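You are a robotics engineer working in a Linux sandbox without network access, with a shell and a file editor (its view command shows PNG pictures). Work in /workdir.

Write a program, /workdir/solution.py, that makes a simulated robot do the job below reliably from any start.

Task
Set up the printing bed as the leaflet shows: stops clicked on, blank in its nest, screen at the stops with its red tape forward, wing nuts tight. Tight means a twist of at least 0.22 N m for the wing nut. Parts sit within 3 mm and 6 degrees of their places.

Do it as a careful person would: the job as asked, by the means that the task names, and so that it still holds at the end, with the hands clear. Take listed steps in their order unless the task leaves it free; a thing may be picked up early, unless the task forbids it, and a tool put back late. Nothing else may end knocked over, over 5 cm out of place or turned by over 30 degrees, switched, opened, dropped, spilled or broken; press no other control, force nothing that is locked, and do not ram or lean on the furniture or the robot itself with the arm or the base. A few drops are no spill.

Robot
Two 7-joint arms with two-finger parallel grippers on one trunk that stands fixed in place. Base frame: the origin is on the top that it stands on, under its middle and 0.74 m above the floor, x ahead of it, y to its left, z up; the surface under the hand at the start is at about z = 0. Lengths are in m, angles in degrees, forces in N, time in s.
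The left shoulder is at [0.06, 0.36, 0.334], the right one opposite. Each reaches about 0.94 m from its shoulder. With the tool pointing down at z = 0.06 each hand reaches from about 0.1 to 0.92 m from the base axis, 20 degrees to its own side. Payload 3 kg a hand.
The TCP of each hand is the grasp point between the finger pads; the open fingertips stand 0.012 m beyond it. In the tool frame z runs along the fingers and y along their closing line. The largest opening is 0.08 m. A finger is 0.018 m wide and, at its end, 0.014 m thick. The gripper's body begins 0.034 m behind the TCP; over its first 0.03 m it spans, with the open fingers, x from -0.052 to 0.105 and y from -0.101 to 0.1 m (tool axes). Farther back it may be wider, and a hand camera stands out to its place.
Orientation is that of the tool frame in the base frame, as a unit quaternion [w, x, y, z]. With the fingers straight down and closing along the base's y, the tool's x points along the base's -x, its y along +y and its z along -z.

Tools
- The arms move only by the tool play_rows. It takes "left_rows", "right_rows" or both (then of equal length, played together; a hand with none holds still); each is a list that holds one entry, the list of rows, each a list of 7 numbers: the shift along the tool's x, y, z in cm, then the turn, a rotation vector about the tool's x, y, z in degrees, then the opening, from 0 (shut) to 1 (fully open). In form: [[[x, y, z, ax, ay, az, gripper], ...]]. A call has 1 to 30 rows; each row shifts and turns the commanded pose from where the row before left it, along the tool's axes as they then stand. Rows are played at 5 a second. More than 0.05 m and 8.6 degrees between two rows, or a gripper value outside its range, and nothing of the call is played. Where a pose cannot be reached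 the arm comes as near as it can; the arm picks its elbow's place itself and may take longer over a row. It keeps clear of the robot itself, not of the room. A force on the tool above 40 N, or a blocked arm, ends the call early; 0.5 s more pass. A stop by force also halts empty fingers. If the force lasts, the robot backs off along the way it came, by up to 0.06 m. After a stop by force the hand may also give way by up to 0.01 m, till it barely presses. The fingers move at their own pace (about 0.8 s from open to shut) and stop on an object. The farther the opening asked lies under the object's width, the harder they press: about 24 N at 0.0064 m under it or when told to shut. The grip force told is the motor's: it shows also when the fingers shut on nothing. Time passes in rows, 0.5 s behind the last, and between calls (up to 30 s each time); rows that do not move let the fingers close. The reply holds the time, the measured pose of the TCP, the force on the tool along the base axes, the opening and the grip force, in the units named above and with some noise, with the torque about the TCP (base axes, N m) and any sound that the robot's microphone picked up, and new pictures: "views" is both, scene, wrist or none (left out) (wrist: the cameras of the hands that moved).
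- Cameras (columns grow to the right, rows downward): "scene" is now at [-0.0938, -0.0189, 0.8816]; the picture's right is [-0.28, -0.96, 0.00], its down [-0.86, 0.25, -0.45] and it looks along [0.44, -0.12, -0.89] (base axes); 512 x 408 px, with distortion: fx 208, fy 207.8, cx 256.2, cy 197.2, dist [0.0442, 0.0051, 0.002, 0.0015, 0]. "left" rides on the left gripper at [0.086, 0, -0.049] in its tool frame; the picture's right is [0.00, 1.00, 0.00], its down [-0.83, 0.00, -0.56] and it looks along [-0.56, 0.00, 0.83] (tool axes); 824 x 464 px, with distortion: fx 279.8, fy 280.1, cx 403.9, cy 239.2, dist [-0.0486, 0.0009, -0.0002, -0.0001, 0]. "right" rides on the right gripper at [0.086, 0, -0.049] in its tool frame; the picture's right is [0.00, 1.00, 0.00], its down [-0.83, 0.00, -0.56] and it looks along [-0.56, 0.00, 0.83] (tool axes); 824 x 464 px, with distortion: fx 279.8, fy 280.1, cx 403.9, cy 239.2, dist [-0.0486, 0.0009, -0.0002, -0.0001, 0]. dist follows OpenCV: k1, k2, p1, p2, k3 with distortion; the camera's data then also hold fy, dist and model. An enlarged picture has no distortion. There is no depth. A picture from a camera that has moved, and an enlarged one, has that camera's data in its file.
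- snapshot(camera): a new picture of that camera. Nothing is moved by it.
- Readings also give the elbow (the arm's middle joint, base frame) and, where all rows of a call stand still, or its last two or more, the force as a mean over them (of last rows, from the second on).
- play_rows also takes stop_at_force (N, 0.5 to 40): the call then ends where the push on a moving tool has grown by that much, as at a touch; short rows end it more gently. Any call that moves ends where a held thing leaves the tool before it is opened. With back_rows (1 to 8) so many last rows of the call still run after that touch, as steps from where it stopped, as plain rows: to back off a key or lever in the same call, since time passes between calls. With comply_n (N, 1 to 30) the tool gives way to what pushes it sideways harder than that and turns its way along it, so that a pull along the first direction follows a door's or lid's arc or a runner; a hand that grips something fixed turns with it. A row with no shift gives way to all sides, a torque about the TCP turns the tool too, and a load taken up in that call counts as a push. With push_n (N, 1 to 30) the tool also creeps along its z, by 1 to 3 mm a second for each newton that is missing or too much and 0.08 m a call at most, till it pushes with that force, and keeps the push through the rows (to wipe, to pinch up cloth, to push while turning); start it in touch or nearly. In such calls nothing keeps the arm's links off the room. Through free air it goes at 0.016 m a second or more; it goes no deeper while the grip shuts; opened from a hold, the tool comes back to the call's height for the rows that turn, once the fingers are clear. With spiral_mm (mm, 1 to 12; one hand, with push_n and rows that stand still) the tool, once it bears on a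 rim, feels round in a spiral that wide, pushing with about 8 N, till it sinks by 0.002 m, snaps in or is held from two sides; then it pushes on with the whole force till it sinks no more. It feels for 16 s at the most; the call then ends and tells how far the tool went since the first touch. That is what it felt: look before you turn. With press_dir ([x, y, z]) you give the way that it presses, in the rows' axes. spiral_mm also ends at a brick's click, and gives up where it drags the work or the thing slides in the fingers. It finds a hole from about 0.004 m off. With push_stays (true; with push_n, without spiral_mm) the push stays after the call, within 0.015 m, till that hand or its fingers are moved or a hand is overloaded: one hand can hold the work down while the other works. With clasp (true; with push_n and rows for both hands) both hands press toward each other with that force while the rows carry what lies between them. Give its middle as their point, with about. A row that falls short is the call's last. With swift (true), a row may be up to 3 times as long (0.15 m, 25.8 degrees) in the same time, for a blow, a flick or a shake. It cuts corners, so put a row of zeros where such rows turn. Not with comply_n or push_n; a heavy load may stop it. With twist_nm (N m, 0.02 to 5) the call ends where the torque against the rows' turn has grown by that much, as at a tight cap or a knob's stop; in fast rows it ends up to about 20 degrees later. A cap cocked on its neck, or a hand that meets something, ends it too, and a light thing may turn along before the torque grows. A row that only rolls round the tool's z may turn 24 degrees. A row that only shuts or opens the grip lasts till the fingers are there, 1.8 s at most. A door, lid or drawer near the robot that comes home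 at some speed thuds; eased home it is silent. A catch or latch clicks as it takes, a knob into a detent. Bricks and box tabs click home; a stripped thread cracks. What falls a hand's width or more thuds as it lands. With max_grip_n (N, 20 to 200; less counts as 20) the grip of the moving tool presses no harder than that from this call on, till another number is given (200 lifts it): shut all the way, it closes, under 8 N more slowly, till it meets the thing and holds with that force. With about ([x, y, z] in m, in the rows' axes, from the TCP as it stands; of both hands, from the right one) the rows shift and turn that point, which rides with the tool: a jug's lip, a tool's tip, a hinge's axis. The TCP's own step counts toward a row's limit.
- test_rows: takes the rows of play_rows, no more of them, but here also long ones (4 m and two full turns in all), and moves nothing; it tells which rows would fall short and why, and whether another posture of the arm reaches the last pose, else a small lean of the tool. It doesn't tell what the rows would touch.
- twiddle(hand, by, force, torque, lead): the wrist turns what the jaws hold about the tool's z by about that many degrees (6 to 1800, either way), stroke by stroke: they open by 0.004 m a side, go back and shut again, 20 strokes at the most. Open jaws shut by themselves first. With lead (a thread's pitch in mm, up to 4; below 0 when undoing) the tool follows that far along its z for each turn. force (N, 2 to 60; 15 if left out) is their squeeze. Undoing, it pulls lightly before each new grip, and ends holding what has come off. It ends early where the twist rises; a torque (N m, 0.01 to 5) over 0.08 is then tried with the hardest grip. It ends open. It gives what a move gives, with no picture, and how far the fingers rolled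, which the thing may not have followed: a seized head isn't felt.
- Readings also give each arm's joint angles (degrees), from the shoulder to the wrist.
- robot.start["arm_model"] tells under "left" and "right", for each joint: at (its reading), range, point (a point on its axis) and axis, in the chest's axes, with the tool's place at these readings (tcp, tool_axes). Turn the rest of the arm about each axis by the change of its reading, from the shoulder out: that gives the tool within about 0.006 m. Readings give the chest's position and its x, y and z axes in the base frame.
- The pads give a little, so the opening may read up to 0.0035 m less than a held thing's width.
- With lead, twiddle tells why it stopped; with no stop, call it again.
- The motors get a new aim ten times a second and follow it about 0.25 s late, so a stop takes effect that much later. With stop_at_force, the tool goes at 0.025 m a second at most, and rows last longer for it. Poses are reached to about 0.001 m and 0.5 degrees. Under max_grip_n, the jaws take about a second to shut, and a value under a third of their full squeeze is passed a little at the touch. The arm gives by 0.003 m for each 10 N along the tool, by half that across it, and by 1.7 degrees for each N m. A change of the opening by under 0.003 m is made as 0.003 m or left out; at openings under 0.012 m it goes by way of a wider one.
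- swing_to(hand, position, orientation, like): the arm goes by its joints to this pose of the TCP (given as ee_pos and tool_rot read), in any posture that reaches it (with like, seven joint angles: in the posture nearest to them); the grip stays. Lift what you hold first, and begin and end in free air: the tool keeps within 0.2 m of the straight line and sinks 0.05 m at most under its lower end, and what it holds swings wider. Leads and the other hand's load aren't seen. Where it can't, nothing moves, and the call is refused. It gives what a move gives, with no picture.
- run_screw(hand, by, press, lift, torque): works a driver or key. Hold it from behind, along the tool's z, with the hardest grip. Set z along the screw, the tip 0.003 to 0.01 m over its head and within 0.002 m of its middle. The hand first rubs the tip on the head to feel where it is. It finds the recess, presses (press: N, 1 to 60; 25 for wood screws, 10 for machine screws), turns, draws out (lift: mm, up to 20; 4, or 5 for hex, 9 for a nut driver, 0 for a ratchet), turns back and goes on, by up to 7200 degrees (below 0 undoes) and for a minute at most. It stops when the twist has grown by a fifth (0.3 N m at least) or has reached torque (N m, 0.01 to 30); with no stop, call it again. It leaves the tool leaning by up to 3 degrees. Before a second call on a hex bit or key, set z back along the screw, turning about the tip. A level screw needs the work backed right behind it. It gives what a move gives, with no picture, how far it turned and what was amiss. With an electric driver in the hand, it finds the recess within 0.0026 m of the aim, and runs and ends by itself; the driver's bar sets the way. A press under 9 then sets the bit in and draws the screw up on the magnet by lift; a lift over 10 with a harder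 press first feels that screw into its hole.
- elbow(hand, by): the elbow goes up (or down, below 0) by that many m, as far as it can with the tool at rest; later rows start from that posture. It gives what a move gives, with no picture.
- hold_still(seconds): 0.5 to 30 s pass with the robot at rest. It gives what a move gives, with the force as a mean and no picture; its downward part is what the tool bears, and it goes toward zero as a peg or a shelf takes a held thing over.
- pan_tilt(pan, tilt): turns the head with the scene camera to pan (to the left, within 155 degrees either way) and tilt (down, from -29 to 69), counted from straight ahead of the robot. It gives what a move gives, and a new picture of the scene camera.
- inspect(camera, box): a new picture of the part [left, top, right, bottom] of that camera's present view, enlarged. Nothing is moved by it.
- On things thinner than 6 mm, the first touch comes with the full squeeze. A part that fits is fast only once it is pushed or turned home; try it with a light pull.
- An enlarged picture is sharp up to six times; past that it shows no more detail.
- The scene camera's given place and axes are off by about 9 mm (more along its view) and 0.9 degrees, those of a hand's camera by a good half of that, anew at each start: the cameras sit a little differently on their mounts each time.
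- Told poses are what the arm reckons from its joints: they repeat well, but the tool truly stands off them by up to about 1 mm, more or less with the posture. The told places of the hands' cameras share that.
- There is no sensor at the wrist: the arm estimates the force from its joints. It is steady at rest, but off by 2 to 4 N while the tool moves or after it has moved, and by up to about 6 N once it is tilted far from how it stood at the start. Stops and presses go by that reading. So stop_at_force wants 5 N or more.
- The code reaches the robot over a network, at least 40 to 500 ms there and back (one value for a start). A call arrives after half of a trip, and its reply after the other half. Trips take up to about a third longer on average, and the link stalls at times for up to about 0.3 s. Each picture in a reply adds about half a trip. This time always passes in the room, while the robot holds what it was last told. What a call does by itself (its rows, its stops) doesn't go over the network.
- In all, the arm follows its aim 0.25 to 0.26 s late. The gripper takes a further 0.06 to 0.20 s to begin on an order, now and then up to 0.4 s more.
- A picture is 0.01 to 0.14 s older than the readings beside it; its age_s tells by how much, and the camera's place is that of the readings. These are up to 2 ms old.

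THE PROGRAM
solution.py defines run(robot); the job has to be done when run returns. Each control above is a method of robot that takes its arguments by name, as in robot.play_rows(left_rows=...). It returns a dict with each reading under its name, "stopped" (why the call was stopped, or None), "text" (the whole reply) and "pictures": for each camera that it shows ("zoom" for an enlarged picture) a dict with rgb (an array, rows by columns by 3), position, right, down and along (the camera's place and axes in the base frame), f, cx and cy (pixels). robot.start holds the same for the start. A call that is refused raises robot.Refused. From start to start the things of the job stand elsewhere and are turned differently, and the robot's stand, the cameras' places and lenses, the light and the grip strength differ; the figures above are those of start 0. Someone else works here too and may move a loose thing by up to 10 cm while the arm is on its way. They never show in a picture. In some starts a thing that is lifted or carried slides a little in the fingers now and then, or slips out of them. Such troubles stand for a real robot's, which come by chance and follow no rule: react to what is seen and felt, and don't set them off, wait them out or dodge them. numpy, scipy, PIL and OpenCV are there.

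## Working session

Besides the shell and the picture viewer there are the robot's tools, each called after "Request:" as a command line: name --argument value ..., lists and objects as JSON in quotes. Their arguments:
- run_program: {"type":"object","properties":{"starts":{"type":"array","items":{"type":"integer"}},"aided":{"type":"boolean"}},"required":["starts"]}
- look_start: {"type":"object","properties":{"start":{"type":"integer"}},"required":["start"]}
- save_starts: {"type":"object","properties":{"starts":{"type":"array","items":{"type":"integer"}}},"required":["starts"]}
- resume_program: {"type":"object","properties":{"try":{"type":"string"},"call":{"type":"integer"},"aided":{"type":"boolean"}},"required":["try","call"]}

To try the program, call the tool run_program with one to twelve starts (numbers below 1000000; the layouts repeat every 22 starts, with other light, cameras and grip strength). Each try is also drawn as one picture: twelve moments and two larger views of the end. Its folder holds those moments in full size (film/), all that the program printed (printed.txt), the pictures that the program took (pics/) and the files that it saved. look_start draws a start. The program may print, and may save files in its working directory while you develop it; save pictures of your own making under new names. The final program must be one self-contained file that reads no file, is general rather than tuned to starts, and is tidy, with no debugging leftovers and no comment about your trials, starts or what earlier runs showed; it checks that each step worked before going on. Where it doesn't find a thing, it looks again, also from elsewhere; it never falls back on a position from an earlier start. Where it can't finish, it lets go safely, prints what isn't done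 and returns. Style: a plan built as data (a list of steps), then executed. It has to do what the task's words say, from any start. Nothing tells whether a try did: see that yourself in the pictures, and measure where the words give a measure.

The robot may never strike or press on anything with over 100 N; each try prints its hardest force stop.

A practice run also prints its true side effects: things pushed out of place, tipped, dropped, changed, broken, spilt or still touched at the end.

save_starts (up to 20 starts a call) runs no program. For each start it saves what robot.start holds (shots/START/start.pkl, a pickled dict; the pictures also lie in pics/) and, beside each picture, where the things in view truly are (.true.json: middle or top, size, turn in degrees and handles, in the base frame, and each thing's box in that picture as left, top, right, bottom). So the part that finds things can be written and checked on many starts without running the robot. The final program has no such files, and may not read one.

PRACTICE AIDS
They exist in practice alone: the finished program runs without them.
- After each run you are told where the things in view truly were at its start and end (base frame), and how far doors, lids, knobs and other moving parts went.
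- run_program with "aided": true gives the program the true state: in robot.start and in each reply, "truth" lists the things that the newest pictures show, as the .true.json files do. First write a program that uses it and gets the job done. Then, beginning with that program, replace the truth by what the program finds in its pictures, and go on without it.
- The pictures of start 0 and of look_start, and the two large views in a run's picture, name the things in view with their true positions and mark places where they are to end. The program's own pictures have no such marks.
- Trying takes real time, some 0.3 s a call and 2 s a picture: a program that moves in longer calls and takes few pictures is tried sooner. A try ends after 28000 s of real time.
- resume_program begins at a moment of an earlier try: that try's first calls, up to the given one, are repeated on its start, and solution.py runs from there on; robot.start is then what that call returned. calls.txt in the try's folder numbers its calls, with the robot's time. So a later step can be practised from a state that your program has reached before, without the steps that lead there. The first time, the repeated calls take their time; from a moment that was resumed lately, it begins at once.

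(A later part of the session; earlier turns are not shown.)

```bash
cd /workdir; ls; cat build.sh; wc -l src/* dev/*; cat src/0*.py src/10_geometry.py src/20_parts.py
```

```text
__pycache__
build.sh
dev
mont.py
pics
runs
shots
solution.py
src
start0
#!/bin/bash
cd /workdir
if [ -z "$1" ]; then cat src/*.py > solution.py; else cat src/[0-8]*.py "$@" > solution.py; fi
python3 -m py_compile solution.py
  142 src/10_geometry.py
   46 src/20_parts.py
  118 src/30_view.py
  171 src/40_arm.py
   85 src/50_plan.py
   31 dev/col.py
   21 dev/load.py
   23 dev/meas.py
   74 dev/meas2.py
   12 dev/t_plan.py
   32 dev/x1.py
   16 dev/x2.py
  771 total
import itertools

import cv2
import numpy as np
from scipy import ndimage
from scipy.spatial import ConvexHull
from scipy.spatial.transform import Rotation

MM = 0.001
X, Y, Z = np.eye(3)


# ---------------------------------------------------------------- poses and solids

def shift(x=0.0, y=0.0, z=0.0):
    pose = np.eye(4)
    pose[:3, 3] = x, y, z
    return pose


def turn(axis, degrees):
    pose = np.eye(4)
    pose[:3, :3] = Rotation.from_rotvec(np.radians(degrees) * np.asarray(axis)).as_matrix()
    return pose


def nudge(step):
    """The pose made of a shift (m) and a rotation vector (rad)."""
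    pose = shift(*step[:3])
    pose[:3, :3] = Rotation.from_rotvec(step[3:]).as_matrix()
    return pose


def step_of(pose):
    return np.r_[pose[:3, 3], Rotation.from_matrix(pose[:3, :3]).as_rotvec()]


def inverse(pose):
    return np.linalg.inv(pose)


def moved(pose, points):
    return np.asarray(points, float) @ pose[:3, :3].T + pose[:3, 3]


def flat(x, y, yaw, z=0.0):
    return shift(x, y, z) @ turn(Z, yaw)


def yaw_of(pose):
    return float(np.degrees(np.arctan2(pose[1, 0], pose[0, 0])))


def apart(a, b):
    """Distance (m) and angle (degrees) between two poses."""
    step = step_of(inverse(a) @ b)
    return np.linalg.norm(step[:3]), np.degrees(np.linalg.norm(step[3:]))


def angle_between(a, b):
    return float(np.degrees(np.arccos(np.clip(np.dot(a, b), -1, 1))))


class Solid:
    """A convex body, given by its corners in mm. Of a plain one only the outline shows."""

    def __init__(self, corners, plain=False):
        points = np.asarray(corners, float) * MM
        hull = ConvexHull(points)
        self.corners = points[hull.vertices]
        self.planes = np.unique(hull.equations.round(7), axis=0)
        edges = []
        for face, (triangle, others) in enumerate(zip(hull.simplices, hull.neighbors)):
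            for k, other in enumerate(others):
                first, second = hull.equations[face, :3], hull.equations[other, :3]
                if face < other and first @ second < 0.9999:
                    edges.append([*points[np.delete(triangle, k)], first, second])
        self.edges = np.array(edges)
        self.creases = ((self.edges[:, 2] * self.edges[:, 3]).sum(1) < 0.8) & (not plain)

    def distance(self, points):
        return (points @ self.planes[:, :3].T + self.planes[:, 3]).max(-1)

    def hides(self, points, eye):
        start = points @ self.planes[:, :3].T + self.planes[:, 3] + 0.03 * MM
        rate = (eye - points) @ self.planes[:, :3].T
        cut = -start / np.where(np.abs(rate) < 1e-12, 1e-12, rate)
        enter = np.where(rate <= -1e-12, cut, 0).max(1)
        leave = np.where(rate > -1e-12, cut, 1).min(1)
        return np.maximum(enter, 0) < np.minimum(leave, 1)


def box(x0, x1, y0, y1, z0, z1, plain=False):
    return Solid(list(itertools.product((x0, x1), (y0, y1), (z0, z1))), plain)


def circle(x, y, z, radius, sides=32):
    a = np.arange(sides) * 2 * np.pi / sides
    return np.c_[x + radius * np.cos(a), y + radius * np.sin(a), np.full(sides, z)]


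def post(x, y, radius, z0, z1, chamfer=0.0):
    rings = [(z0, radius), (z1 - chamfer, radius), (z1, radius - chamfer)]
    return Solid(np.vstack([circle(x, y, z, r) for z, r in rings]), plain=chamfer > 0)


def rim(corners, normal):
    """Edges of a closed line (mm) that is drawn on a face with this normal."""
    points = np.asarray(corners, float) * MM
    normals = np.tile(np.asarray(normal, float), (len(points), 1))
    return np.stack([points, np.roll(points, 1, 0), normals, normals], 1)


class Shape:
    """Convex solids and lines on their faces."""

    def __init__(self, solids, rims=()):
        self.solids = solids
        self.corners = np.vstack([s.corners for s in solids])
        self.edges = np.concatenate([s.edges for s in solids] + list(rims))
        self.drawn = np.concatenate([s.creases for s in solids] + [np.ones(len(r), bool) for r in rims])

    def distance(self, points):
        return np.min([s.distance(points) for s in self.solids], 0)

    def hides(self, points, eye):
        return np.any([s.hides(points, eye) for s in self.solids], 0)

    def outline(self, eye, spacing):
        """Points on the edges that show from the eye, and the edges' directions there."""
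        start, end, first, second = self.edges.transpose(1, 0, 2)
        front = ((eye - start) * first).sum(1) > 0, ((eye - start) * second).sum(1) > 0
        seen = (front[0] != front[1]) | (front[0] & self.drawn)
        start, along = start[seen], (end - start)[seen]
        length = np.linalg.norm(along, axis=1)
        ends = np.cumsum(length)
        marks = np.arange(spacing / 2, ends[-1], spacing)
        edge = np.searchsorted(ends, marks)
        share = 1 - (ends[edge] - marks) / length[edge]
        points = start[edge] + along[edge] * share[:, None]
        free = ~self.hides(points, eye)
        return points[free], (along / length[:, None])[edge][free]


# ---------------------------------------------------------------- the parts (mm)
# The bed's frame: origin on the bench under the nest's middle, the rail toward +y.

PLATE, PADS, RAIL, PIN_TOP, STUD_TOP = 21.0, 27.8, 47.0, 35.0, 74.0
PINS = [(-104.6, 0.0), (-60.0, -74.6), (60.0, -74.6)]
STUDS = [(-60.0, 78.1), (60.0, 78.1)]
HEEL = 21.0
SIDES = (-1, 1)

BED = Shape(
    [box(-138.9, 138.9, -92.4, 115.7, 0, PLATE, plain=True), box(-109.8, 109.8, 66, 110.7, PLATE, RAIL - 0.4)]
    + [box(a * 60.85, a * 63.8, -31.3, 31.3, PLATE, PLATE + 2.45, plain=True) for a in SIDES]
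    + [box(a * 20.1, a * 60.85, b * 28.3, b * 31.3, PLATE, PLATE + 2.45, plain=True) for a in SIDES for b in SIDES]
    + [box(a * 79.2, a * 92.8, b * 49.2, b * 62.8, PLATE, PADS - 0.2, plain=True) for a in SIDES for b in SIDES]
    + [post(x, y, 3, PLATE, PIN_TOP - 0.5, chamfer=1) for x, y in PINS]
    + [post(x, y, 3, RAIL, STUD_TOP - 0.8, chamfer=1) for x, y in STUDS]
    + [post(x, y + HEEL, 3, RAIL, RAIL + 10.5, chamfer=1) for x, y in STUDS])

STOP = Shape([post(0, 0, 9, -10, 10)], [rim(circle(0, 0, 10 * a, 3.2), a * Z) for a in SIDES])

BLANK = Shape([box(-59.9, 59.9, -27.4, 27.4, -2.4, 2.4)])

SCREEN = Shape([box(-95, 95, a * 47, a * 65, -10, 10) for a in SIDES]
               + [box(a * 77, a * 95, -47, 47, -10, 10) for a in SIDES])

STRAP = Shape([Solid(np.vstack([circle(9 * a, 27 * b, 5 * c, 3, 16)
                                for a in SIDES for b in SIDES for c in SIDES]), plain=True)],
              [rim(circle(0, y, 5 * a, 3.5), a * Z) for y in (0, HEEL) for a in SIDES])

# A wing nut's frame: origin in the middle of its seat, z up the bore, the wings along y.
WING = [(6.5, 1.7), (18, 8.1), (18, 17.8), (17.2, 19.9), (15, 21), (10.6, 21), (6.5, 11.6)]
NUT = Shape([post(0, 0, 7.5, 0, 12)]
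            + [Solid([(2 * b, a * y, z) for y, z in WING for b in SIDES], plain=True) for a in SIDES],
            [rim(circle(0, 0, 12, 3.4), Z), rim(circle(0, 0, 0, 3.4), -Z)])


def hand_shape(opening):
    """Fingers, body, side box and camera in the tool frame, for an opening in m."""
    gap = opening / MM / 2
    fingers = [box(-9, 9, a * gap, a * (gap + 14), -9, 12) for a in SIDES]
    knuckles = [box(-10, 10, a * (gap + 8), a * (gap + 25), -34, -9) for a in SIDES]
    return Shape(fingers + knuckles + [
        box(-20, 20, -101, 101, -60, -34), box(-28, 28, -104, 104, -110, -60),
        box(-52, -25, -22, 22, -85, -46), box(80, 106, -16, 16, -85, -50), box(25, 113, -16, 16, -105, -63)])cat: 'src/0*.py': No such file or directory
```

```bash
cd /workdir; cat src/30_view.py src/40_arm.py
```

```text
# ---------------------------------------------------------------- pictures and edge fitting

def told_pose(picture):
    u, _, v = np.linalg.svd(np.c_[picture["right"], picture["down"], picture["along"]])
    pose = shift(*picture["position"])
    pose[:3, :3] = u @ v
    return pose


class View:
    """A picture with its camera. `fix` is the camera's true seat in its told frame."""

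    def __init__(self, picture, fix=np.eye(4), blockers=()):
        self.rgb = cv2.GaussianBlur(np.asarray(picture["rgb"], np.float32), (0, 0), 0.8)
        self.size = np.array(self.rgb.shape[1::-1])
        self.told, self.fix = told_pose(picture), fix
        self.focal = np.array([picture["f"], picture.get("fy", picture["f"])])
        self.centre = np.array([picture["cx"], picture["cy"]]) - 0.5
        self.bend = np.asarray(picture.get("dist", np.zeros(5)), float)
        self.blockers = list(blockers)

    @property
    def pose(self):
        return self.told @ self.fix

    def pixels(self, local):
        """Pixels of points in the camera's frame; far off for what it cannot see."""
        depth = np.maximum(local[..., 2], 1e-6)
        x, y = local[..., 0] / depth, local[..., 1] / depth
        r2 = np.minimum(x * x + y * y, 5.0)
        k1, k2, p1, p2, k3 = self.bend
        gain = 1 + r2 * (k1 + r2 * (k2 + r2 * k3))
        bent = np.stack([x * gain + 2 * p1 * x * y + p2 * (r2 + 2 * x * x),
                         y * gain + 2 * p2 * x * y + p1 * (r2 + 2 * y * y)], -1)
        return np.where(r2[..., None] < 5.0, bent * self.focal + self.centre, -1e4)

    def project(self, points):
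        return self.pixels(moved(inverse(self.pose), points))

    def inside(self, pixels, margin=2):
        return ((pixels >= margin) & (pixels <= self.size - 1 - margin)).all(-1)

    def blocked(self, points, more=()):
        hidden = np.zeros(len(points), bool)
        for shape, pose in [*self.blockers, *more]:
            back = inverse(pose)
            hidden |= shape.hides(moved(back, points), moved(back, self.pose[:3, 3]))
        return hidden

    def colours(self, pixels):
        grid = pixels.reshape(len(pixels), -1, 2).astype(np.float32)
        taken = cv2.remap(self.rgb, grid, None, cv2.INTER_LINEAR, borderMode=cv2.BORDER_REPLICATE)
        return taken.reshape(*pixels.shape[:-1], 3)

    def scale(self, point):
        """Pixels per metre at this point."""
        return self.focal[0] / max(moved(inverse(self.pose), point)[2], 0.03)


class Edges:
    """Where a shape's edges should show in a view, and where they do show."""

    STEP = 0.5

    def __init__(self, view, shape, pose, reach, others=()):
        self.view = view
        scale = view.scale(pose[:3, 3])
        reach = float(np.clip(reach * scale, 2.0, 40.0))
        points, along = shape.outline(moved(inverse(pose), view.pose[:3, 3]), 4 / scale)
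        pixels = view.project(moved(pose, points))
        keep = view.inside(pixels, reach + 2)
        keep[keep] = ~view.blocked(moved(pose, points[keep]), others)
        self.points, pixels = points[keep], pixels[keep]
        tangent = view.project(moved(pose, self.points + along[keep] * 1e-4)) - pixels
        tangent /= np.linalg.norm(tangent, axis=1, keepdims=True) + 1e-12
        self.normal = tangent[:, ::-1] * [1, -1]
        self.found, self.strength, self.off = pixels, np.zeros(len(pixels)), np.zeros(len(pixels))
        if len(pixels):
            self.search(pixels, tangent, reach)

    def search(self, pixels, tangent, reach):
        span = np.arange(-reach - 1.5, reach + 1.51, self.STEP)
        line = pixels[:, None] + span[:, None] * self.normal[:, None]
        profile = sum(self.view.colours(line + k * tangent[:, None]) for k in (-1.5, 0, 1.5)) / 3
        slope = np.linalg.norm(profile[:, 4:] - profile[:, :-4], axis=2)
        level = profile.mean((1, 2))[:, None] + 30
        slope, span = slope / level, span[2:-2]
        peak = (slope[:, 1:-1] >= slope[:, :-2]) & (slope[:, 1:-1] >= slope[:, 2:])
        merit = peak * np.sqrt(slope[:, 1:-1]) * np.exp(-0.5 * (span[1:-1] / (0.7 * reach)) ** 2)
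        best, row = merit.argmax(1) + 1, np.arange(len(pixels))
        before, top, after = slope[row, best - 1], slope[row, best], slope[row, best + 1]
        fine = np.clip(0.5 * (before - after) / (before - 2 * top + after - 1e-9), -0.5, 0.5)
        self.off = span[best] + fine * self.STEP
        self.found = pixels + self.off[:, None] * self.normal
        self.strength = np.clip((top - 0.04) / 0.16, 0, 1) * (merit.max(1) > 0)

    def misses(self, pose, fix=None):
        camera = self.view.pose if fix is None else self.view.told @ fix
        pixels = self.view.pixels(moved(inverse(camera) @ pose, self.points))
        return ((pixels - self.found) * self.normal).sum(1)


def robust_step(misses, strength, start, spread, width):
    """Least squares that ignores outliers and keeps each unknown within about its spread."""
    free = np.flatnonzero(spread > 0)
    values = start.copy()
    base = misses(values)
    probes = np.eye(len(values))[free] * 1e-5
    slopes = np.stack([(misses(values + p) - base) / 1e-5 for p in probes], 1)
    step = np.zeros(len(free))
    for loosen in (3, 2, 1, 1, 1):
        weight = strength / (1 + ((base + slopes @ step) / (width * loosen)) ** 2) ** 2 / 4
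        normal = slopes.T @ (slopes * weight[:, None]) + np.diag(spread[free] ** -2.0)
        step = -np.linalg.solve(normal, slopes.T @ (weight * base) + start[free] / spread[free] ** 2)
    values[free] += step
    return values


# ---------------------------------------------------------------- the arms

DOWN = turn(Y, 180)


def tool_at(point, yaw, pitch=0.0):
    """Fingers down; a positive pitch leans the hand so that its camera rises."""
    return flat(point[0], point[1], yaw, point[2]) @ DOWN @ turn(Y, pitch)


def raised(pose, height):
    return shift(z=height) @ pose


class Chain:
    """An arm's kinematics, for many postures at once."""

    def __init__(self, model, chest):
        self.zero = np.radians(model["at"])
        self.low, self.high = np.radians(model["range"]).T
        self.points = moved(chest, model["point"])
        self.axes = np.array(model["axis"]) @ chest[:3, :3].T
        self.axes /= np.linalg.norm(self.axes, axis=1, keepdims=True)
        self.tool = shift(*moved(chest, model["tcp"]))
        self.tool[:3, :3] = Rotation.from_matrix(chest[:3, :3] @ np.array(model["tool_axes"]).T).as_matrix()

    def forward(self, joints):
        pose = np.tile(np.eye(4), (len(joints), 1, 1))
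        points, axes = [], []
        for k, (point, axis) in enumerate(zip(self.points, self.axes)):
            points.append(pose[:, :3, :3] @ point + pose[:, :3, 3])
            axes.append(pose[:, :3, :3] @ axis)
            angle, cross = (joints[:, k] - self.zero[k])[:, None, None], np.cross(np.eye(3), axis)
            link = np.tile(np.eye(4), (len(joints), 1, 1))
            link[:, :3, :3] += np.sin(angle) * cross + (1 - np.cos(angle)) * (cross @ cross)
            link[:, :3, 3] = point - link[:, :3, :3] @ point
            pose = pose @ link
        return pose @ self.tool, np.stack(points, 1), np.stack(axes, 1)

    def solve(self, goals, joints, rounds, pull=0.0):
        """Postures near the given ones that reach the goals, and which of them do."""
        margin = np.radians(3)
        for k in range(rounds + 1):
            tool, points, axes = self.forward(joints)
            twist = Rotation.from_matrix(goals[:, :3, :3] @ tool[:, :3, :3].transpose(0, 2, 1)).as_rotvec()
            error = np.c_[goals[:, :3, 3] - tool[:, :3, 3], 0.3 * twist]
            if k == rounds:
                return joints, np.linalg.norm(error, axis=1) < 1.5 * MM
            rates = np.concatenate([np.cross(axes, tool[:, None, :3, 3] - points), 0.3 * axes], 2)
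            wish = -joints * [0, 0, 1, 0, 1, 0, 0] * pull * (k < rounds - 5)
            error -= np.einsum("nji,nj->ni", rates, wish)
            gains = np.linalg.solve(rates.transpose(0, 2, 1) @ rates + 4e-4 * np.eye(6), error[..., None])
            step = wish + (rates @ gains)[..., 0]
            step *= np.minimum(1, 0.5 / (np.abs(step).max(1, keepdims=True) + 1e-9))
            joints = np.clip(joints + step, self.low + margin, self.high - margin)

    def seeds(self, goals):
        """Postures to begin from for each goal: elbow in and out, wrist wound either way."""
        reach = goals[:, :3, 3] - 0.2 * goals[:, :3, 2] - self.points[0]
        heading = np.degrees(np.arctan2(reach[:, 1], reach[:, 0])) * self.axes[0, 2]
        kinds = [(swivel, roll) for swivel in (0, -30, 30, -65, 65) for roll in (-150, -45, 60)]
        return np.radians([[[h - 0.6 * s, 0, s, 130, 0.4 * s, 55, r] for s, r in kinds] for h in heading])

    def strain(self, joints):
        room = np.minimum(joints - self.low, self.high - joints)
        return np.exp(-room / np.radians(8)).sum(1) * 3 + (joints[:, [2, 4]] ** 2).sum(1) * 0.25

    def balls(self, joints):
        """Centres and radii of balls that cover the arm: the first seven its pedestal."""
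        tool, points, axes = self.forward(joints)
        shoulder, upper, elbow, wrist, flange = (points[:, k] for k in (0, 2, 3, 4, 6))
        fore = axes[:, 4] * np.sign(((wrist - elbow) * axes[:, 4]).sum(1))[:, None]
        along = tool[:, :3, 2]
        balls = [(shoulder - [0, 0, drop], r) for drop, r in ((0.3, 0.08), (0.23, 0.07), (0.15, 0.065), (0.07, 0.07))]
        balls += [(shoulder + axes[:, 1] * side, 0.065) for side in (-0.065, 0, 0.065)]
        balls += [(shoulder + (upper - shoulder) * k, 0.062) for k in (0.35, 0.65, 0.95)]
        balls += [(elbow + axes[:, 3] * side, 0.065) for side in (-0.05, 0.05)]
        balls += [(wrist - fore * back, 0.068) for back in (0.3, 0.2, 0.1)]
        balls += [(wrist, 0.075), (flange - along * 0.13, 0.055), (flange - along * 0.04, 0.06)]
        return np.stack([b for b, _ in balls], 1), np.array([r for _, r in balls])


class Arm:
    def __init__(self, robot, name):
        start = robot.start
        self.robot, self.name = robot, name
        chest = shift(*start["chest position"])
        chest[:3, :3] = np.array(start["chest axes"]).T
        self.chain = Chain(start["arm_model"][name], chest)
        self.read(start)
        self.opening = self.width
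        self.fix = np.eye(4)
        self.mount = inverse(self.pose) @ told_pose(start["pictures"][name])
        self.lens = start["pictures"][name]

    def read(self, reply):
        w, x, y, z = reply[f"{self.name}_tool_rot"]
        self.pose = shift(*reply[f"{self.name}_ee_pos"])
        self.pose[:3, :3] = Rotation.from_quat([x, y, z, w]).as_matrix()
        self.joints = np.radians(reply[f"{self.name}_joint angles"])
        self.width = reply[f"{self.name}_gripper_width"]
        self.force = np.array(reply.get(f"{self.name}_mean force", reply[f"{self.name}_wrist_force"]))
        self.torque = np.array(reply[f"{self.name}_wrist_torque"])
        return reply

    def row(self, step=np.eye(4), opening=None):
        values = step_of(step)
        opening = self.opening if opening is None else opening
        return [*(values[:3] * 100).tolist(), *np.degrees(values[3:]).tolist(), float(np.clip(opening / 0.08, 0, 1))]

    def line(self, start, goal, stride=0.04, degrees=8.0):
        """Rows that lead straight from one pose to another."""
        distance, angle = apart(start, goal)
        count = max(1, int(np.ceil(max(distance / stride, angle / degrees))))
        whole = step_of(inverse(start) @ goal)
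        poses = [nudge(whole * k / count) for k in range(count + 1)]
        return [self.row(inverse(a) @ b) for a, b in zip(poses, poses[1:])]

    def play(self, rows, **options):
        for k in range(0, len(rows), 30):
            reply = self.read(self.robot.play_rows(**{f"{self.name}_rows": [rows[k:k + 30]]}, views="none", **options))
            if reply["stopped"]:
                break
        return reply

    def move(self, goal, stride=0.04, **options):
        return self.play(self.line(self.pose, goal, stride), **options)

    def grip(self, opening):
        self.opening = opening
        return self.play([self.row()] * 2)

    def rest(self, seconds=0.5):
        return self.read(self.robot.hold_still(seconds=seconds))

    def reaches(self, poses):
        rows = [self.row(inverse(a) @ b) for a, b in zip([self.pose, *poses], poses)]
        return "short" not in self.robot.test_rows(**{f"{self.name}_rows": [rows]})["text"]

    def swing(self, goal, joints):
        x, y, z, w = Rotation.from_matrix(goal[:3, :3]).as_quat().tolist()
        try:
            reply = self.robot.swing_to(hand=self.name, position=goal[:3, 3].tolist(), orientation=[w, x, y, z],
                                        like=np.degrees(joints).tolist())
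        except self.robot.Refused:
            return False
        return not self.read(reply)["stopped"]

    def view(self, picture):
        """The picture with the tool's pose at its taking; the fingers hide what is behind them."""
        view = View(picture, self.fix)
        view.tool = view.told @ inverse(self.mount)
        view.blockers = [(Shape(hand_shape(max(self.width - 2 * MM, 0)).solids[:6]), view.tool)]
        return view

    def look(self):
        return self.view(self.robot.snapshot(camera=self.name)["pictures"][self.name])

    def look_at(self, points):
        """An enlarged picture of these points."""
        lens = View(self.lens)
        pixels = lens.pixels(moved(inverse(self.pose @ self.mount @ self.fix), points))
        low, high = np.clip(pixels.min(0) - 10, 0, lens.size), np.clip(pixels.max(0) + 10, 0, lens.size)
        span = max(*((high - low) / lens.size), 1 / 5) * lens.size
        if span[0] > 0.8 * lens.size[0]:
            return self.look()
        corner = np.clip((low + high - span) / 2, 0, lens.size - span)
        frame = np.r_[corner, corner + span].astype(int).tolist()
        return self.view(self.robot.inspect(camera=self.name, box=frame)["pictures"]["zoom"])
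```

```bash
cd /workdir; cat src/50_plan.py; cat dev/load.py; cat dev/x2.py; nproc; free -g
```

```text
# ---------------------------------------------------------------- choosing postures

TRAVEL = 0.17
MAST = np.array([[-0.005, 0, z] for z in np.arange(0.02, 0.9, 0.06)])


class Room:
    """Boxes that the hands and arms have to keep clear of."""

    def __init__(self, bodies):
        backs, halves = [inverse(shift(z=-0.5))], [[3, 3, 0.5]]
        for shape, pose in bodies:
            for solid in shape.solids:
                low, high = solid.corners.min(0), solid.corners.max(0)
                backs.append(inverse(pose @ shift(*(low + high) / 2)))
                halves.append((high - low) / 2)
        self.backs, self.halves = np.array(backs), np.array(halves)

    def gaps(self, points):
        """For points (n, k, 3), each one's distance to each box (n, k, boxes)."""
        local = points @ self.backs[:, :3, :3].reshape(-1, 3).T + self.backs[:, :3, 3].ravel()
        beyond = np.abs(local.reshape(*points.shape[:2], -1, 3)) - self.halves
        return np.linalg.norm(np.maximum(beyond, 0), axis=3) + np.minimum(beyond.max(3), 0)


def skin(solids, spacing):
    """Points on the faces of these solids' bounding boxes."""
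    points = []
    for solid in solids:
        low, high = solid.corners.min(0), solid.corners.max(0)
        grid = np.array(list(itertools.product(*(np.linspace(a, b, int((b - a) / spacing) + 2)
                                                 for a, b in zip(low, high)))))
        points.append(grid[(np.isclose(grid, low) | np.isclose(grid, high)).any(1)])
    return np.vstack(points)


def crowding(gaps, least, fade):
    """A cost that grows as the gaps close, and is endless under the least one."""
    return np.where(gaps.min(-1) < least, np.inf, np.exp(-np.maximum(gaps - least, 0) / fade).sum(-1))


def carried(poses, points):
    return points @ poses[:, :3, :3].transpose(0, 2, 1) + poses[:, None, :3, 3]


def hand_cost(room, poses, opening):
    solids = hand_shape(opening).solids
    fingers, body = skin(solids[:4], 7 * MM), skin(solids[4:], 14 * MM)
    return np.array([crowding(room.gaps(moved(pose, fingers)[None]).min(1), 0.2 * MM, 5 * MM)[0]
                     + crowding(room.gaps(moved(pose, body)[None]).min(1), 4 * MM, 10 * MM)[0] for pose in poses])


def arm_cost(arm, other, room, joints):
    """How near these postures come to the room, the robot itself and the joints' ends."""
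    centres, radii = arm.chain.balls(joints)
    tool = arm.chain.forward(joints)[0]
    hand = carried(tool, np.array([[0, -75, -65], [0, 0, -65], [0, 75, -65], [90, 0, -68], [0, 0, -5]]) * MM)
    parts, sizes = np.concatenate([centres[:, 7:], hand], 1), np.r_[radii[7:], 0.04, 0.045, 0.04, 0.025, 0.025]
    far_centres, far_radii = other.chain.balls(other.joints[None])
    fixed = np.vstack([far_centres[0], MAST, moved(other.pose, [0, 0, -0.05])])
    fixed_sizes = np.r_[far_radii, np.full(len(MAST), 0.045), 0.11]
    to_robot = np.linalg.norm(parts[:, :, None] - fixed, axis=3) - sizes[:, None] - fixed_sizes
    to_self = np.linalg.norm(parts[:, 8:, None] - centres[:, None, :9], axis=3) - sizes[8:, None] - radii[:9]
    to_room = room.gaps(centres[:, 7:]).min(2) - radii[7:]
    outward = np.abs(centres[:, 7:, 1]).max(1) - np.maximum(np.abs(tool[:, 1, 3]) + 0.02, 0.43)
    nearest = np.c_[to_robot.min((1, 2)), to_self.min((1, 2)), to_room.min(1) - 0.01, 0.04 - outward]
    return arm.chain.strain(joints) + 3 * crowding(nearest, 0, 0.015)


def postures(arm, other, room, paths):
    """For each path of poses, the cost of the best way to follow it and the postures to begin in."""
    seeds = arm.chain.seeds(paths[:, -1])
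    count = seeds.shape[1]
    goals = np.repeat(paths, count, 0)
    joints, fine = arm.chain.solve(goals[:, -1], seeds.reshape(-1, 7), 25, pull=0.02)
    cost = np.where(fine, 0.0, np.inf)
    for k in reversed(range(paths.shape[1])):
        live = np.flatnonzero(np.isfinite(cost))
        if len(live):
            joints[live], fine = arm.chain.solve(goals[live, k], joints[live], 6)
            here = np.where(fine, arm_cost(arm, other, room, joints[live]), np.inf)
            cost[live] = np.maximum(cost[live], here)
    return cost.reshape(-1, count), joints.reshape(-1, count, 7)
import glob,pickle,json,time,sys
for _f in sorted(glob.glob('/workdir/src/[0-8]*.py')): exec(compile(open(_f).read(),_f,'exec'))
np.set_printoptions(precision=3,suppress=True,linewidth=200)
class Fake:
    def __init__(s,n): s.start=pickle.load(open(f'/workdir/shots/{n}/start.pkl','rb'))
def truth(n):
    th={}
    for c in ['scene','left','right']:
        for t in json.load(open(f'/workdir/shots/{n}/pics/000_{c}.true.json'))['things']: th[(t['name'],tuple(t['centre']))]=t
    return list(th.values())
def surveys():
    out={}
    for f in sorted(glob.glob('/workdir/runs/01[01]_start*/survey.pkl')):
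        out[int(f.split('start')[1].split('/')[0])]=pickle.load(open(f,'rb'))
    return dict(sorted(out.items()))
def things_of(S):
    th={}
    for s in S:
        T=s[3] if isinstance(s[3],list) else s[3]['things']
        for t in T: th[(t['name'],tuple(t['centre']))]=t
    return list(th.values())
import pickle
def run(robot):
    L,R=Arm(robot,'left'),Arm(robot,'right'); room=Room([])
    def go(a,o,pose):
        c,j=postures(a,o,room,np.array([[pose]])); k=c[0].argmin(); ok=a.swing(pose,j[0,k])
    bed=[t for t in robot.start['truth'] if t['name']=='printing bed'][0]['centre'] if isinstance(robot.start['truth'],list) else [t for t in robot.start['truth']['things'] if t['name']=='printing bed'][0]['centre']
    park={L:tool_at((0.38,0.36,0.62),0),R:tool_at((0.38,-0.36,0.62),0)}
    out=[]
    go(L,R,park[L]); go(R,L,park[R])
    for dy in (-0.3,0,0.28):
        y=bed[1]+dy
        a,o=(L,R) if y>0 else (R,L)
        if apart(o.pose,park[o])[0]>0.01: go(o,a,park[o])
        go(a,o,tool_at((0.35,y,0.38),0,17))
        r=robot.snapshot(camera=a.name); out.append((a.name,r['pictures'][a.name],a.pose,r.get('truth')))
    pickle.dump(out,open('survey.pkl','wb'))
2
               total        used        free      shared  buff/cache   available
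Mem:               3           0           3           0           0           3
Swap:              0           0           0
```

```bash
cd /workdir; cat dev/meas2.py; cat dev/col.py; ls runs; ls runs/010_start0; head -c 2500 shots/0/pics/000_scene.true.json
```

```text
import sys,pickle,time
for f in ('10_geometry','30_view'): exec(open(f'/workdir/src/{f}.py').read())
np.set_printoptions(precision=2,suppress=True,linewidth=200)
o=pickle.load(open('/workdir/runs/008_start0/views.pkl','rb'))
pics=[list(r['pictures'].values())[0] for r in o][:30]
P=dict(top=18,nx=60.8,ny=28.3,wall=3,wh=2.5,cy=-12,gap=20,padx=86,pady=56,pad=7,padh=7,fx=60,fy=-86.5,sx=-104.5,sy=-12,pinh=15,pinr=3,railx=110,rail0=54,rail1=99,railh=45,stx=60,sty=66,sth=73,str=3,hy=87,hh=57,hr=3,px=139.5,py=104.5)
names=list(P)
def solids(p):
    t=p['top'];c=p['cy'];S=[box(-p['px'],p['px'],-p['py'],p['py'],0,t,True),box(-p['railx'],p['railx'],p['rail0'],p['rail1'],t,p['railh'])]
    for a in (-1,1):
        S.append(box(a*p['nx'],a*(p['nx']+p['wall']),c-p['ny']-p['wall'],c+p['ny']+p['wall'],t,t+p['wh'],True))
        for b in (-1,1):
            S.append(box(a*p['gap'],a*p['nx'],c+b*p['ny'],c+b*(p['ny']+p['wall']),t,t+p['wh'],True))
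            S.append(box(a*p['padx']-p['pad'],a*p['padx']+p['pad'],c+b*p['pady']-p['pad'],c+b*p['pady']+p['pad'],t,t+p['padh'],True))
        S.append(post(a*p['fx'],p['fy'],p['pinr'],t,t+p['pinh'],1))
        S.append(post(a*p['stx'],p['sty'],p['str'],p['railh'],p['sth'],1))
        S.append(post(a*p['stx'],p['hy'],p['hr'],p['railh'],p['hh'],1))
    S.append(post(p['sx'],p['sy'],p['pinr'],t,t+p['pinh'],1))
    return S
fing=Shape([box(-12,12,39,70,-40,13),box(-12,12,-70,-39,-40,13)])
mount=shift(0.086,0,-0.049); a=np.radians(34.27); mount[:3,:3]=np.c_[[0,1,0],[-np.cos(a),0,-np.sin(a)],[-np.sin(a),0,np.cos(a)]]
views=[View(p) for p in pics]
for v in views: v.blockers=[(fing,v.told@inverse(mount))]
B0=flat(0.355,-0.13,-90)
def cornerweights(pts,S):
    # express each point as convex mix of the corners of its solid's edge
    out=[]
    allE=np.concatenate([s.edges for s in S]); A=allE[:,0];D=allE[:,1]-A
    t=np.clip(((pts[:,None]-A)*D).sum(2)/(D*D).sum(1),0,1)
    d=np.linalg.norm(pts[:,None]-A-t[...,None]*D,axis=2); e=d.argmin(1)
    return A[e]+0,D[e]+0,t[np.arange(len(pts)),e]
def derivs(p):
    S0=solids(p); C0=np.vstack([s.corners for s in S0]); J=[]
    for n in names:
        q=dict(p); q[n]+=0.01; S1=solids(q); d=[]
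        for s0,s1 in zip(S0,S1):
            j=np.linalg.norm(s0.corners[:,None]-s1.corners,axis=2).argmin(1); d.append((s1.corners[j]-s0.corners)/(0.01*MM))
        J.append(np.vstack(d))
    return S0,C0,np.stack(J,-1)
from scipy.spatial import cKDTree
NV=6
x=np.zeros(12+6*NV+len(names)+3);x[6:12]=np.array([-2.7,0.9,0.1,-2.9,-3,-9])*1e-3
P0=dict(P)
for it,reach in enumerate([6,4,2,1.5,1,1,0.7,0.7,0.6]):
    P={n:P0[n]+x[12+6*NV+i]/MM for i,n in enumerate(names)}
    S,C0,J=derivs(P); shape=Shape(S); tree=cKDTree(C0); x0=x.copy()
    E=[]
    for k,v in enumerate(views):
        if it<3 and k%5: continue
        v.fix=nudge(x[6:12]); 
        e=Edges(v,shape,B0@nudge(x[:6])@nudge(x[12+6*(k//5):18+6*(k//5)]),reach*MM)
        if not len(e.points): continue
        A,D,t=cornerweights(e.points,S); e.J=J[tree.query(A)[1]]*(1-t)[:,None,None]+J[tree.query(A+D)[1]]*t[:,None,None]; e.p0=e.points.copy(); e.k=k
        E.append(e)
    def misses(x):
        out=[]
        for e in E:
            e.points=e.p0+e.J@(x-x0)[12+6*NV:-3]
            k=e.k
            m=e.misses(B0@nudge(x[:6])@nudge(x[12+6*(k//5):18+6*(k//5)]),nudge(x[6:12]))
            if k%5==0: m=m+e.normal@(x[-3:-1]*1000)+((e.found-e.view.centre)*e.normal).sum(1)*x[-1]
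            out.append(m)
        return np.concatenate(out)
    sp=np.r_[[.01,.01,.002,.002,.002,.05],[.01]*3+[.02]*3,([.0001]*3+[.0003]*3)*NV,[0.003 if it>1 and n not in('stx','fx','padx') else 0 for n in names],[.001,.001,.003] if it>4 else [0,0,0]]
    x=robust_step(misses,np.concatenate([e.strength for e in E]),x,sp,max(reach*0.7,0.8))
    m=misses(x); print(it,len(m),np.median(np.abs(m)),x[:6]*1000,x[6:12]*1000,x[-3:]*1000)
print({n:round(P0[n]+x[12+6*NV+i]/MM,2).item() for i,n in enumerate(names)})
print(x[12:12+6*NV].reshape(-1,6)*1000)
ims=[]
for e in [E[1],E[4],E[16],E[19]]:
    im=np.clip(e.view.rgb*1.3,0,255).astype(np.uint8)[...,::-1].copy(); k=e.k
    for u in e.view.project(moved(B0@nudge(x[:6])@nudge(x[12+6*(k//5):18+6*(k//5)]),e.points)): cv2.circle(im,tuple((u*16).astype(int).tolist()),10,(0,255,255),-1,cv2.LINE_AA,4)
    ims.append(im)
cv2.imwrite('/tmp/m.png',np.vstack([np.hstack(ims[:2]),np.hstack(ims[2:])]))
exec(open('/workdir/dev/load.py').read())
rows={}
for n,S in surveys().items():
    T=things_of(S)
    for name,pic,pose,_ in (S[0],S[2]):
        v=View(pic); L=np.log(v.rgb+8); ab=np.stack([L[...,0]-L[...,1],L[...,2]-L[...,1],L[...,1]],-1)
        warm=ab[20:300][(ab[20:300,:,0]-ab[20:300,:,1])>np.median(ab[20:300,:,0]-ab[20:300,:,1])*0.7]
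        ref=np.median(warm,0)
        def at(key,P):
            uv=v.project(np.array([P]))
            if v.inside(uv,20)[0] and uv[0,1]<320:
                c=np.log(v.colours(uv)[0]+8); rows.setdefault(key,[]).append(np.array([c[0]-c[1],c[2]-c[1],c[1]])-ref)
        rows.setdefault('ref',[]).append(ref)
        for t in T:
            p=flat(*t['centre'][:2],t['yaw'])
            k=t['name']
            if k=='printing bed':
                for q in ((0,-12,21),(110,-50,21),(0,-80,21)): at('bed',moved(p,np.array(q)*MM))
                at('rail',moved(p,np.array((0,78,47))*MM))
            if k=='sign blank': at('blank',moved(p,[0,0,0.017]))
            if k=='printing screen':
                at('blue',moved(p,[0,0.028,0.001]));at('tape',moved(p,[0,-0.056,0.02]));at('frame',moved(p,[0.086,0,0.02]))
            if k=='clamp strap': at('strap',moved(p,[0,-0.015,0.01]))
            if k=='register stop': at('stopside',moved(p,[0,0,0.008])); at('stoptop',moved(p,[0.006,0,0.02]))
            if k=='wing nut': at('nut',moved(p,[0,0,0.012]))
            if k=='printing leaflet': at('leaf',moved(p,[0,-0.088,0.012]))
        for P in [(0.15,y,0) for y in (-0.7,-0.6,-0.15,0.2)]+[(0.35,0.45,0),(0.4,-0.68,0)]: at('bench',P)
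        if n in (0,1,3,4,6,7,9): at('wall',(0.3,0.55,0.05))
for k,r in rows.items():
    r=np.array(r); g=-(r[:,0]+r[:,1])/2; w=(r[:,0]-r[:,1])/2
    print(f'{k:9}',len(r),'a',np.percentile(r[:,0],[2,50,98]).round(2),'b',np.percentile(r[:,1],[2,50,98]).round(2),'L',np.percentile(r[:,2],[2,50,98]).round(2),'green',np.percentile(g,[2,50,98]).round(2),'warm',np.percentile(w,[2,50,98]).round(2))
003_start0
004_start0
005_start0
006_start0
007_start0
008_start0
009_start0
010_start0
010_start1
010_start2
010_start3
010_start4
010_start5
011_start10
011_start12
011_start15
011_start19
011_start20
011_start6
011_start7
011_start9
calls.txt
film
film.png
pics
printed.txt
solution.py
survey.pkl
{"time_s": 0.0, "things": [{"name": "printing bed", "centre": [0.355, -0.13, 0.037], "size": [0.28, 0.21, 0.074], "yaw": -90.0, "tilt": 0, "foot_top_z": [0.0, 0.074], "box": [218, 169, 287, 222]}, {"name": "sign blank", "centre": [0.248, 0.138, 0.015], "size": [0.12, 0.055, 0.005], "yaw": -63.0, "tilt": 0, "foot_top_z": [0.012, 0.017], "box": [183, 216, 214, 243]}, {"name": "printing screen", "centre": [0.423, -0.454, 0.01], "size": [0.19, 0.13, 0.02], "yaw": -95.0, "tilt": 0, "foot_top_z": [0.0, 0.02], "box": [288, 155, 332, 183]}, {"name": "clamp strap", "centre": [0.163, -0.073, 0.005], "size": [0.024, 0.06, 0.01], "yaw": -144.0, "tilt": 0, "foot_top_z": [0.0, 0.01], "box": [244, 229, 256, 243]}, {"name": "clamp strap", "centre": [0.477, 0.141, 0.005], "size": [0.024, 0.06, 0.01], "yaw": -77.0, "tilt": 0, "foot_top_z": [0.0, 0.01], "box": [187, 181, 196, 193]}, {"name": "register stop", "centre": [0.221, 0.015, 0.01], "size": [0.018, 0.018, 0.02], "yaw": -12.0, "tilt": 0, "foot_top_z": [0.0, 0.02], "box": [226, 226, 230, 231]}, {"name": "register stop", "centre": [0.355, 0.099, 0.01], "size":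 [0.018, 0.018, 0.02], "yaw": 99.0, "tilt": 0, "foot_top_z": [0.0, 0.02]}, {"name": "register stop", "centre": [0.482, 0.203, 0.01], "size": [0.018, 0.018, 0.02], "yaw": -82.0, "tilt": 0, "foot_top_z": [0.0, 0.02], "box": [176, 185, 180, 191]}, {"name": "wing nut", "centre": [0.202, -0.206, 0.008], "size": [0.036, 0.015, 0.021], "yaw": -52.0, "tilt": 90, "foot_top_z": [0.0, 0.015], "box": [274, 216, 281, 224]}, {"name": "wing nut", "centre": [0.298, -0.373, 0.008], "size": [0.036, 0.015, 0.021], "yaw": 17.0, "tilt": 90, "foot_top_z": [0.0, 0.015], "box": [300, 189, 307, 196]}, {"name": "printing leaflet", "centre": [0.655, -0.19, 0.133], "size": [0.42, 0.193, 0.265], "yaw": -88.0, "tilt": 0, "foot_top_z": [0.0, 0.265], "box": [201, 89, 290, 169]}, {"name": "reflective tape roll", "centre": [0.62, -0.55, 0.013], "size": [0.076, 0.076, 0.025], "yaw": 180.0, "tilt": 0, "foot_top_z": [0.0, 0.025], "box": [305, 129, 320, 143]}, {"name": "reflective tape roll", "centre": [0.7, -0.48, 0.013], "size": [0.076, 0.076, 0.025], "yaw": 180.0, "tilt": 0, "foot_top_z": [0.0, 0.025], "box": [289, 125, 301, 135]}, {"name": "reflective tape roll", "centre": [0.61, -0.67, 0.013], "size": [0.076, 0.076, 0.025], "yaw": 180.0, "tilt": 0, "foot_top_z": [0.0, 0.025], "box": [325, 127, 341, 140]}, {"name": "reflective tape roll", "centre": [0.72, -0.6, 0.013], "size": [0.076, 0.076, 0.025],
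```

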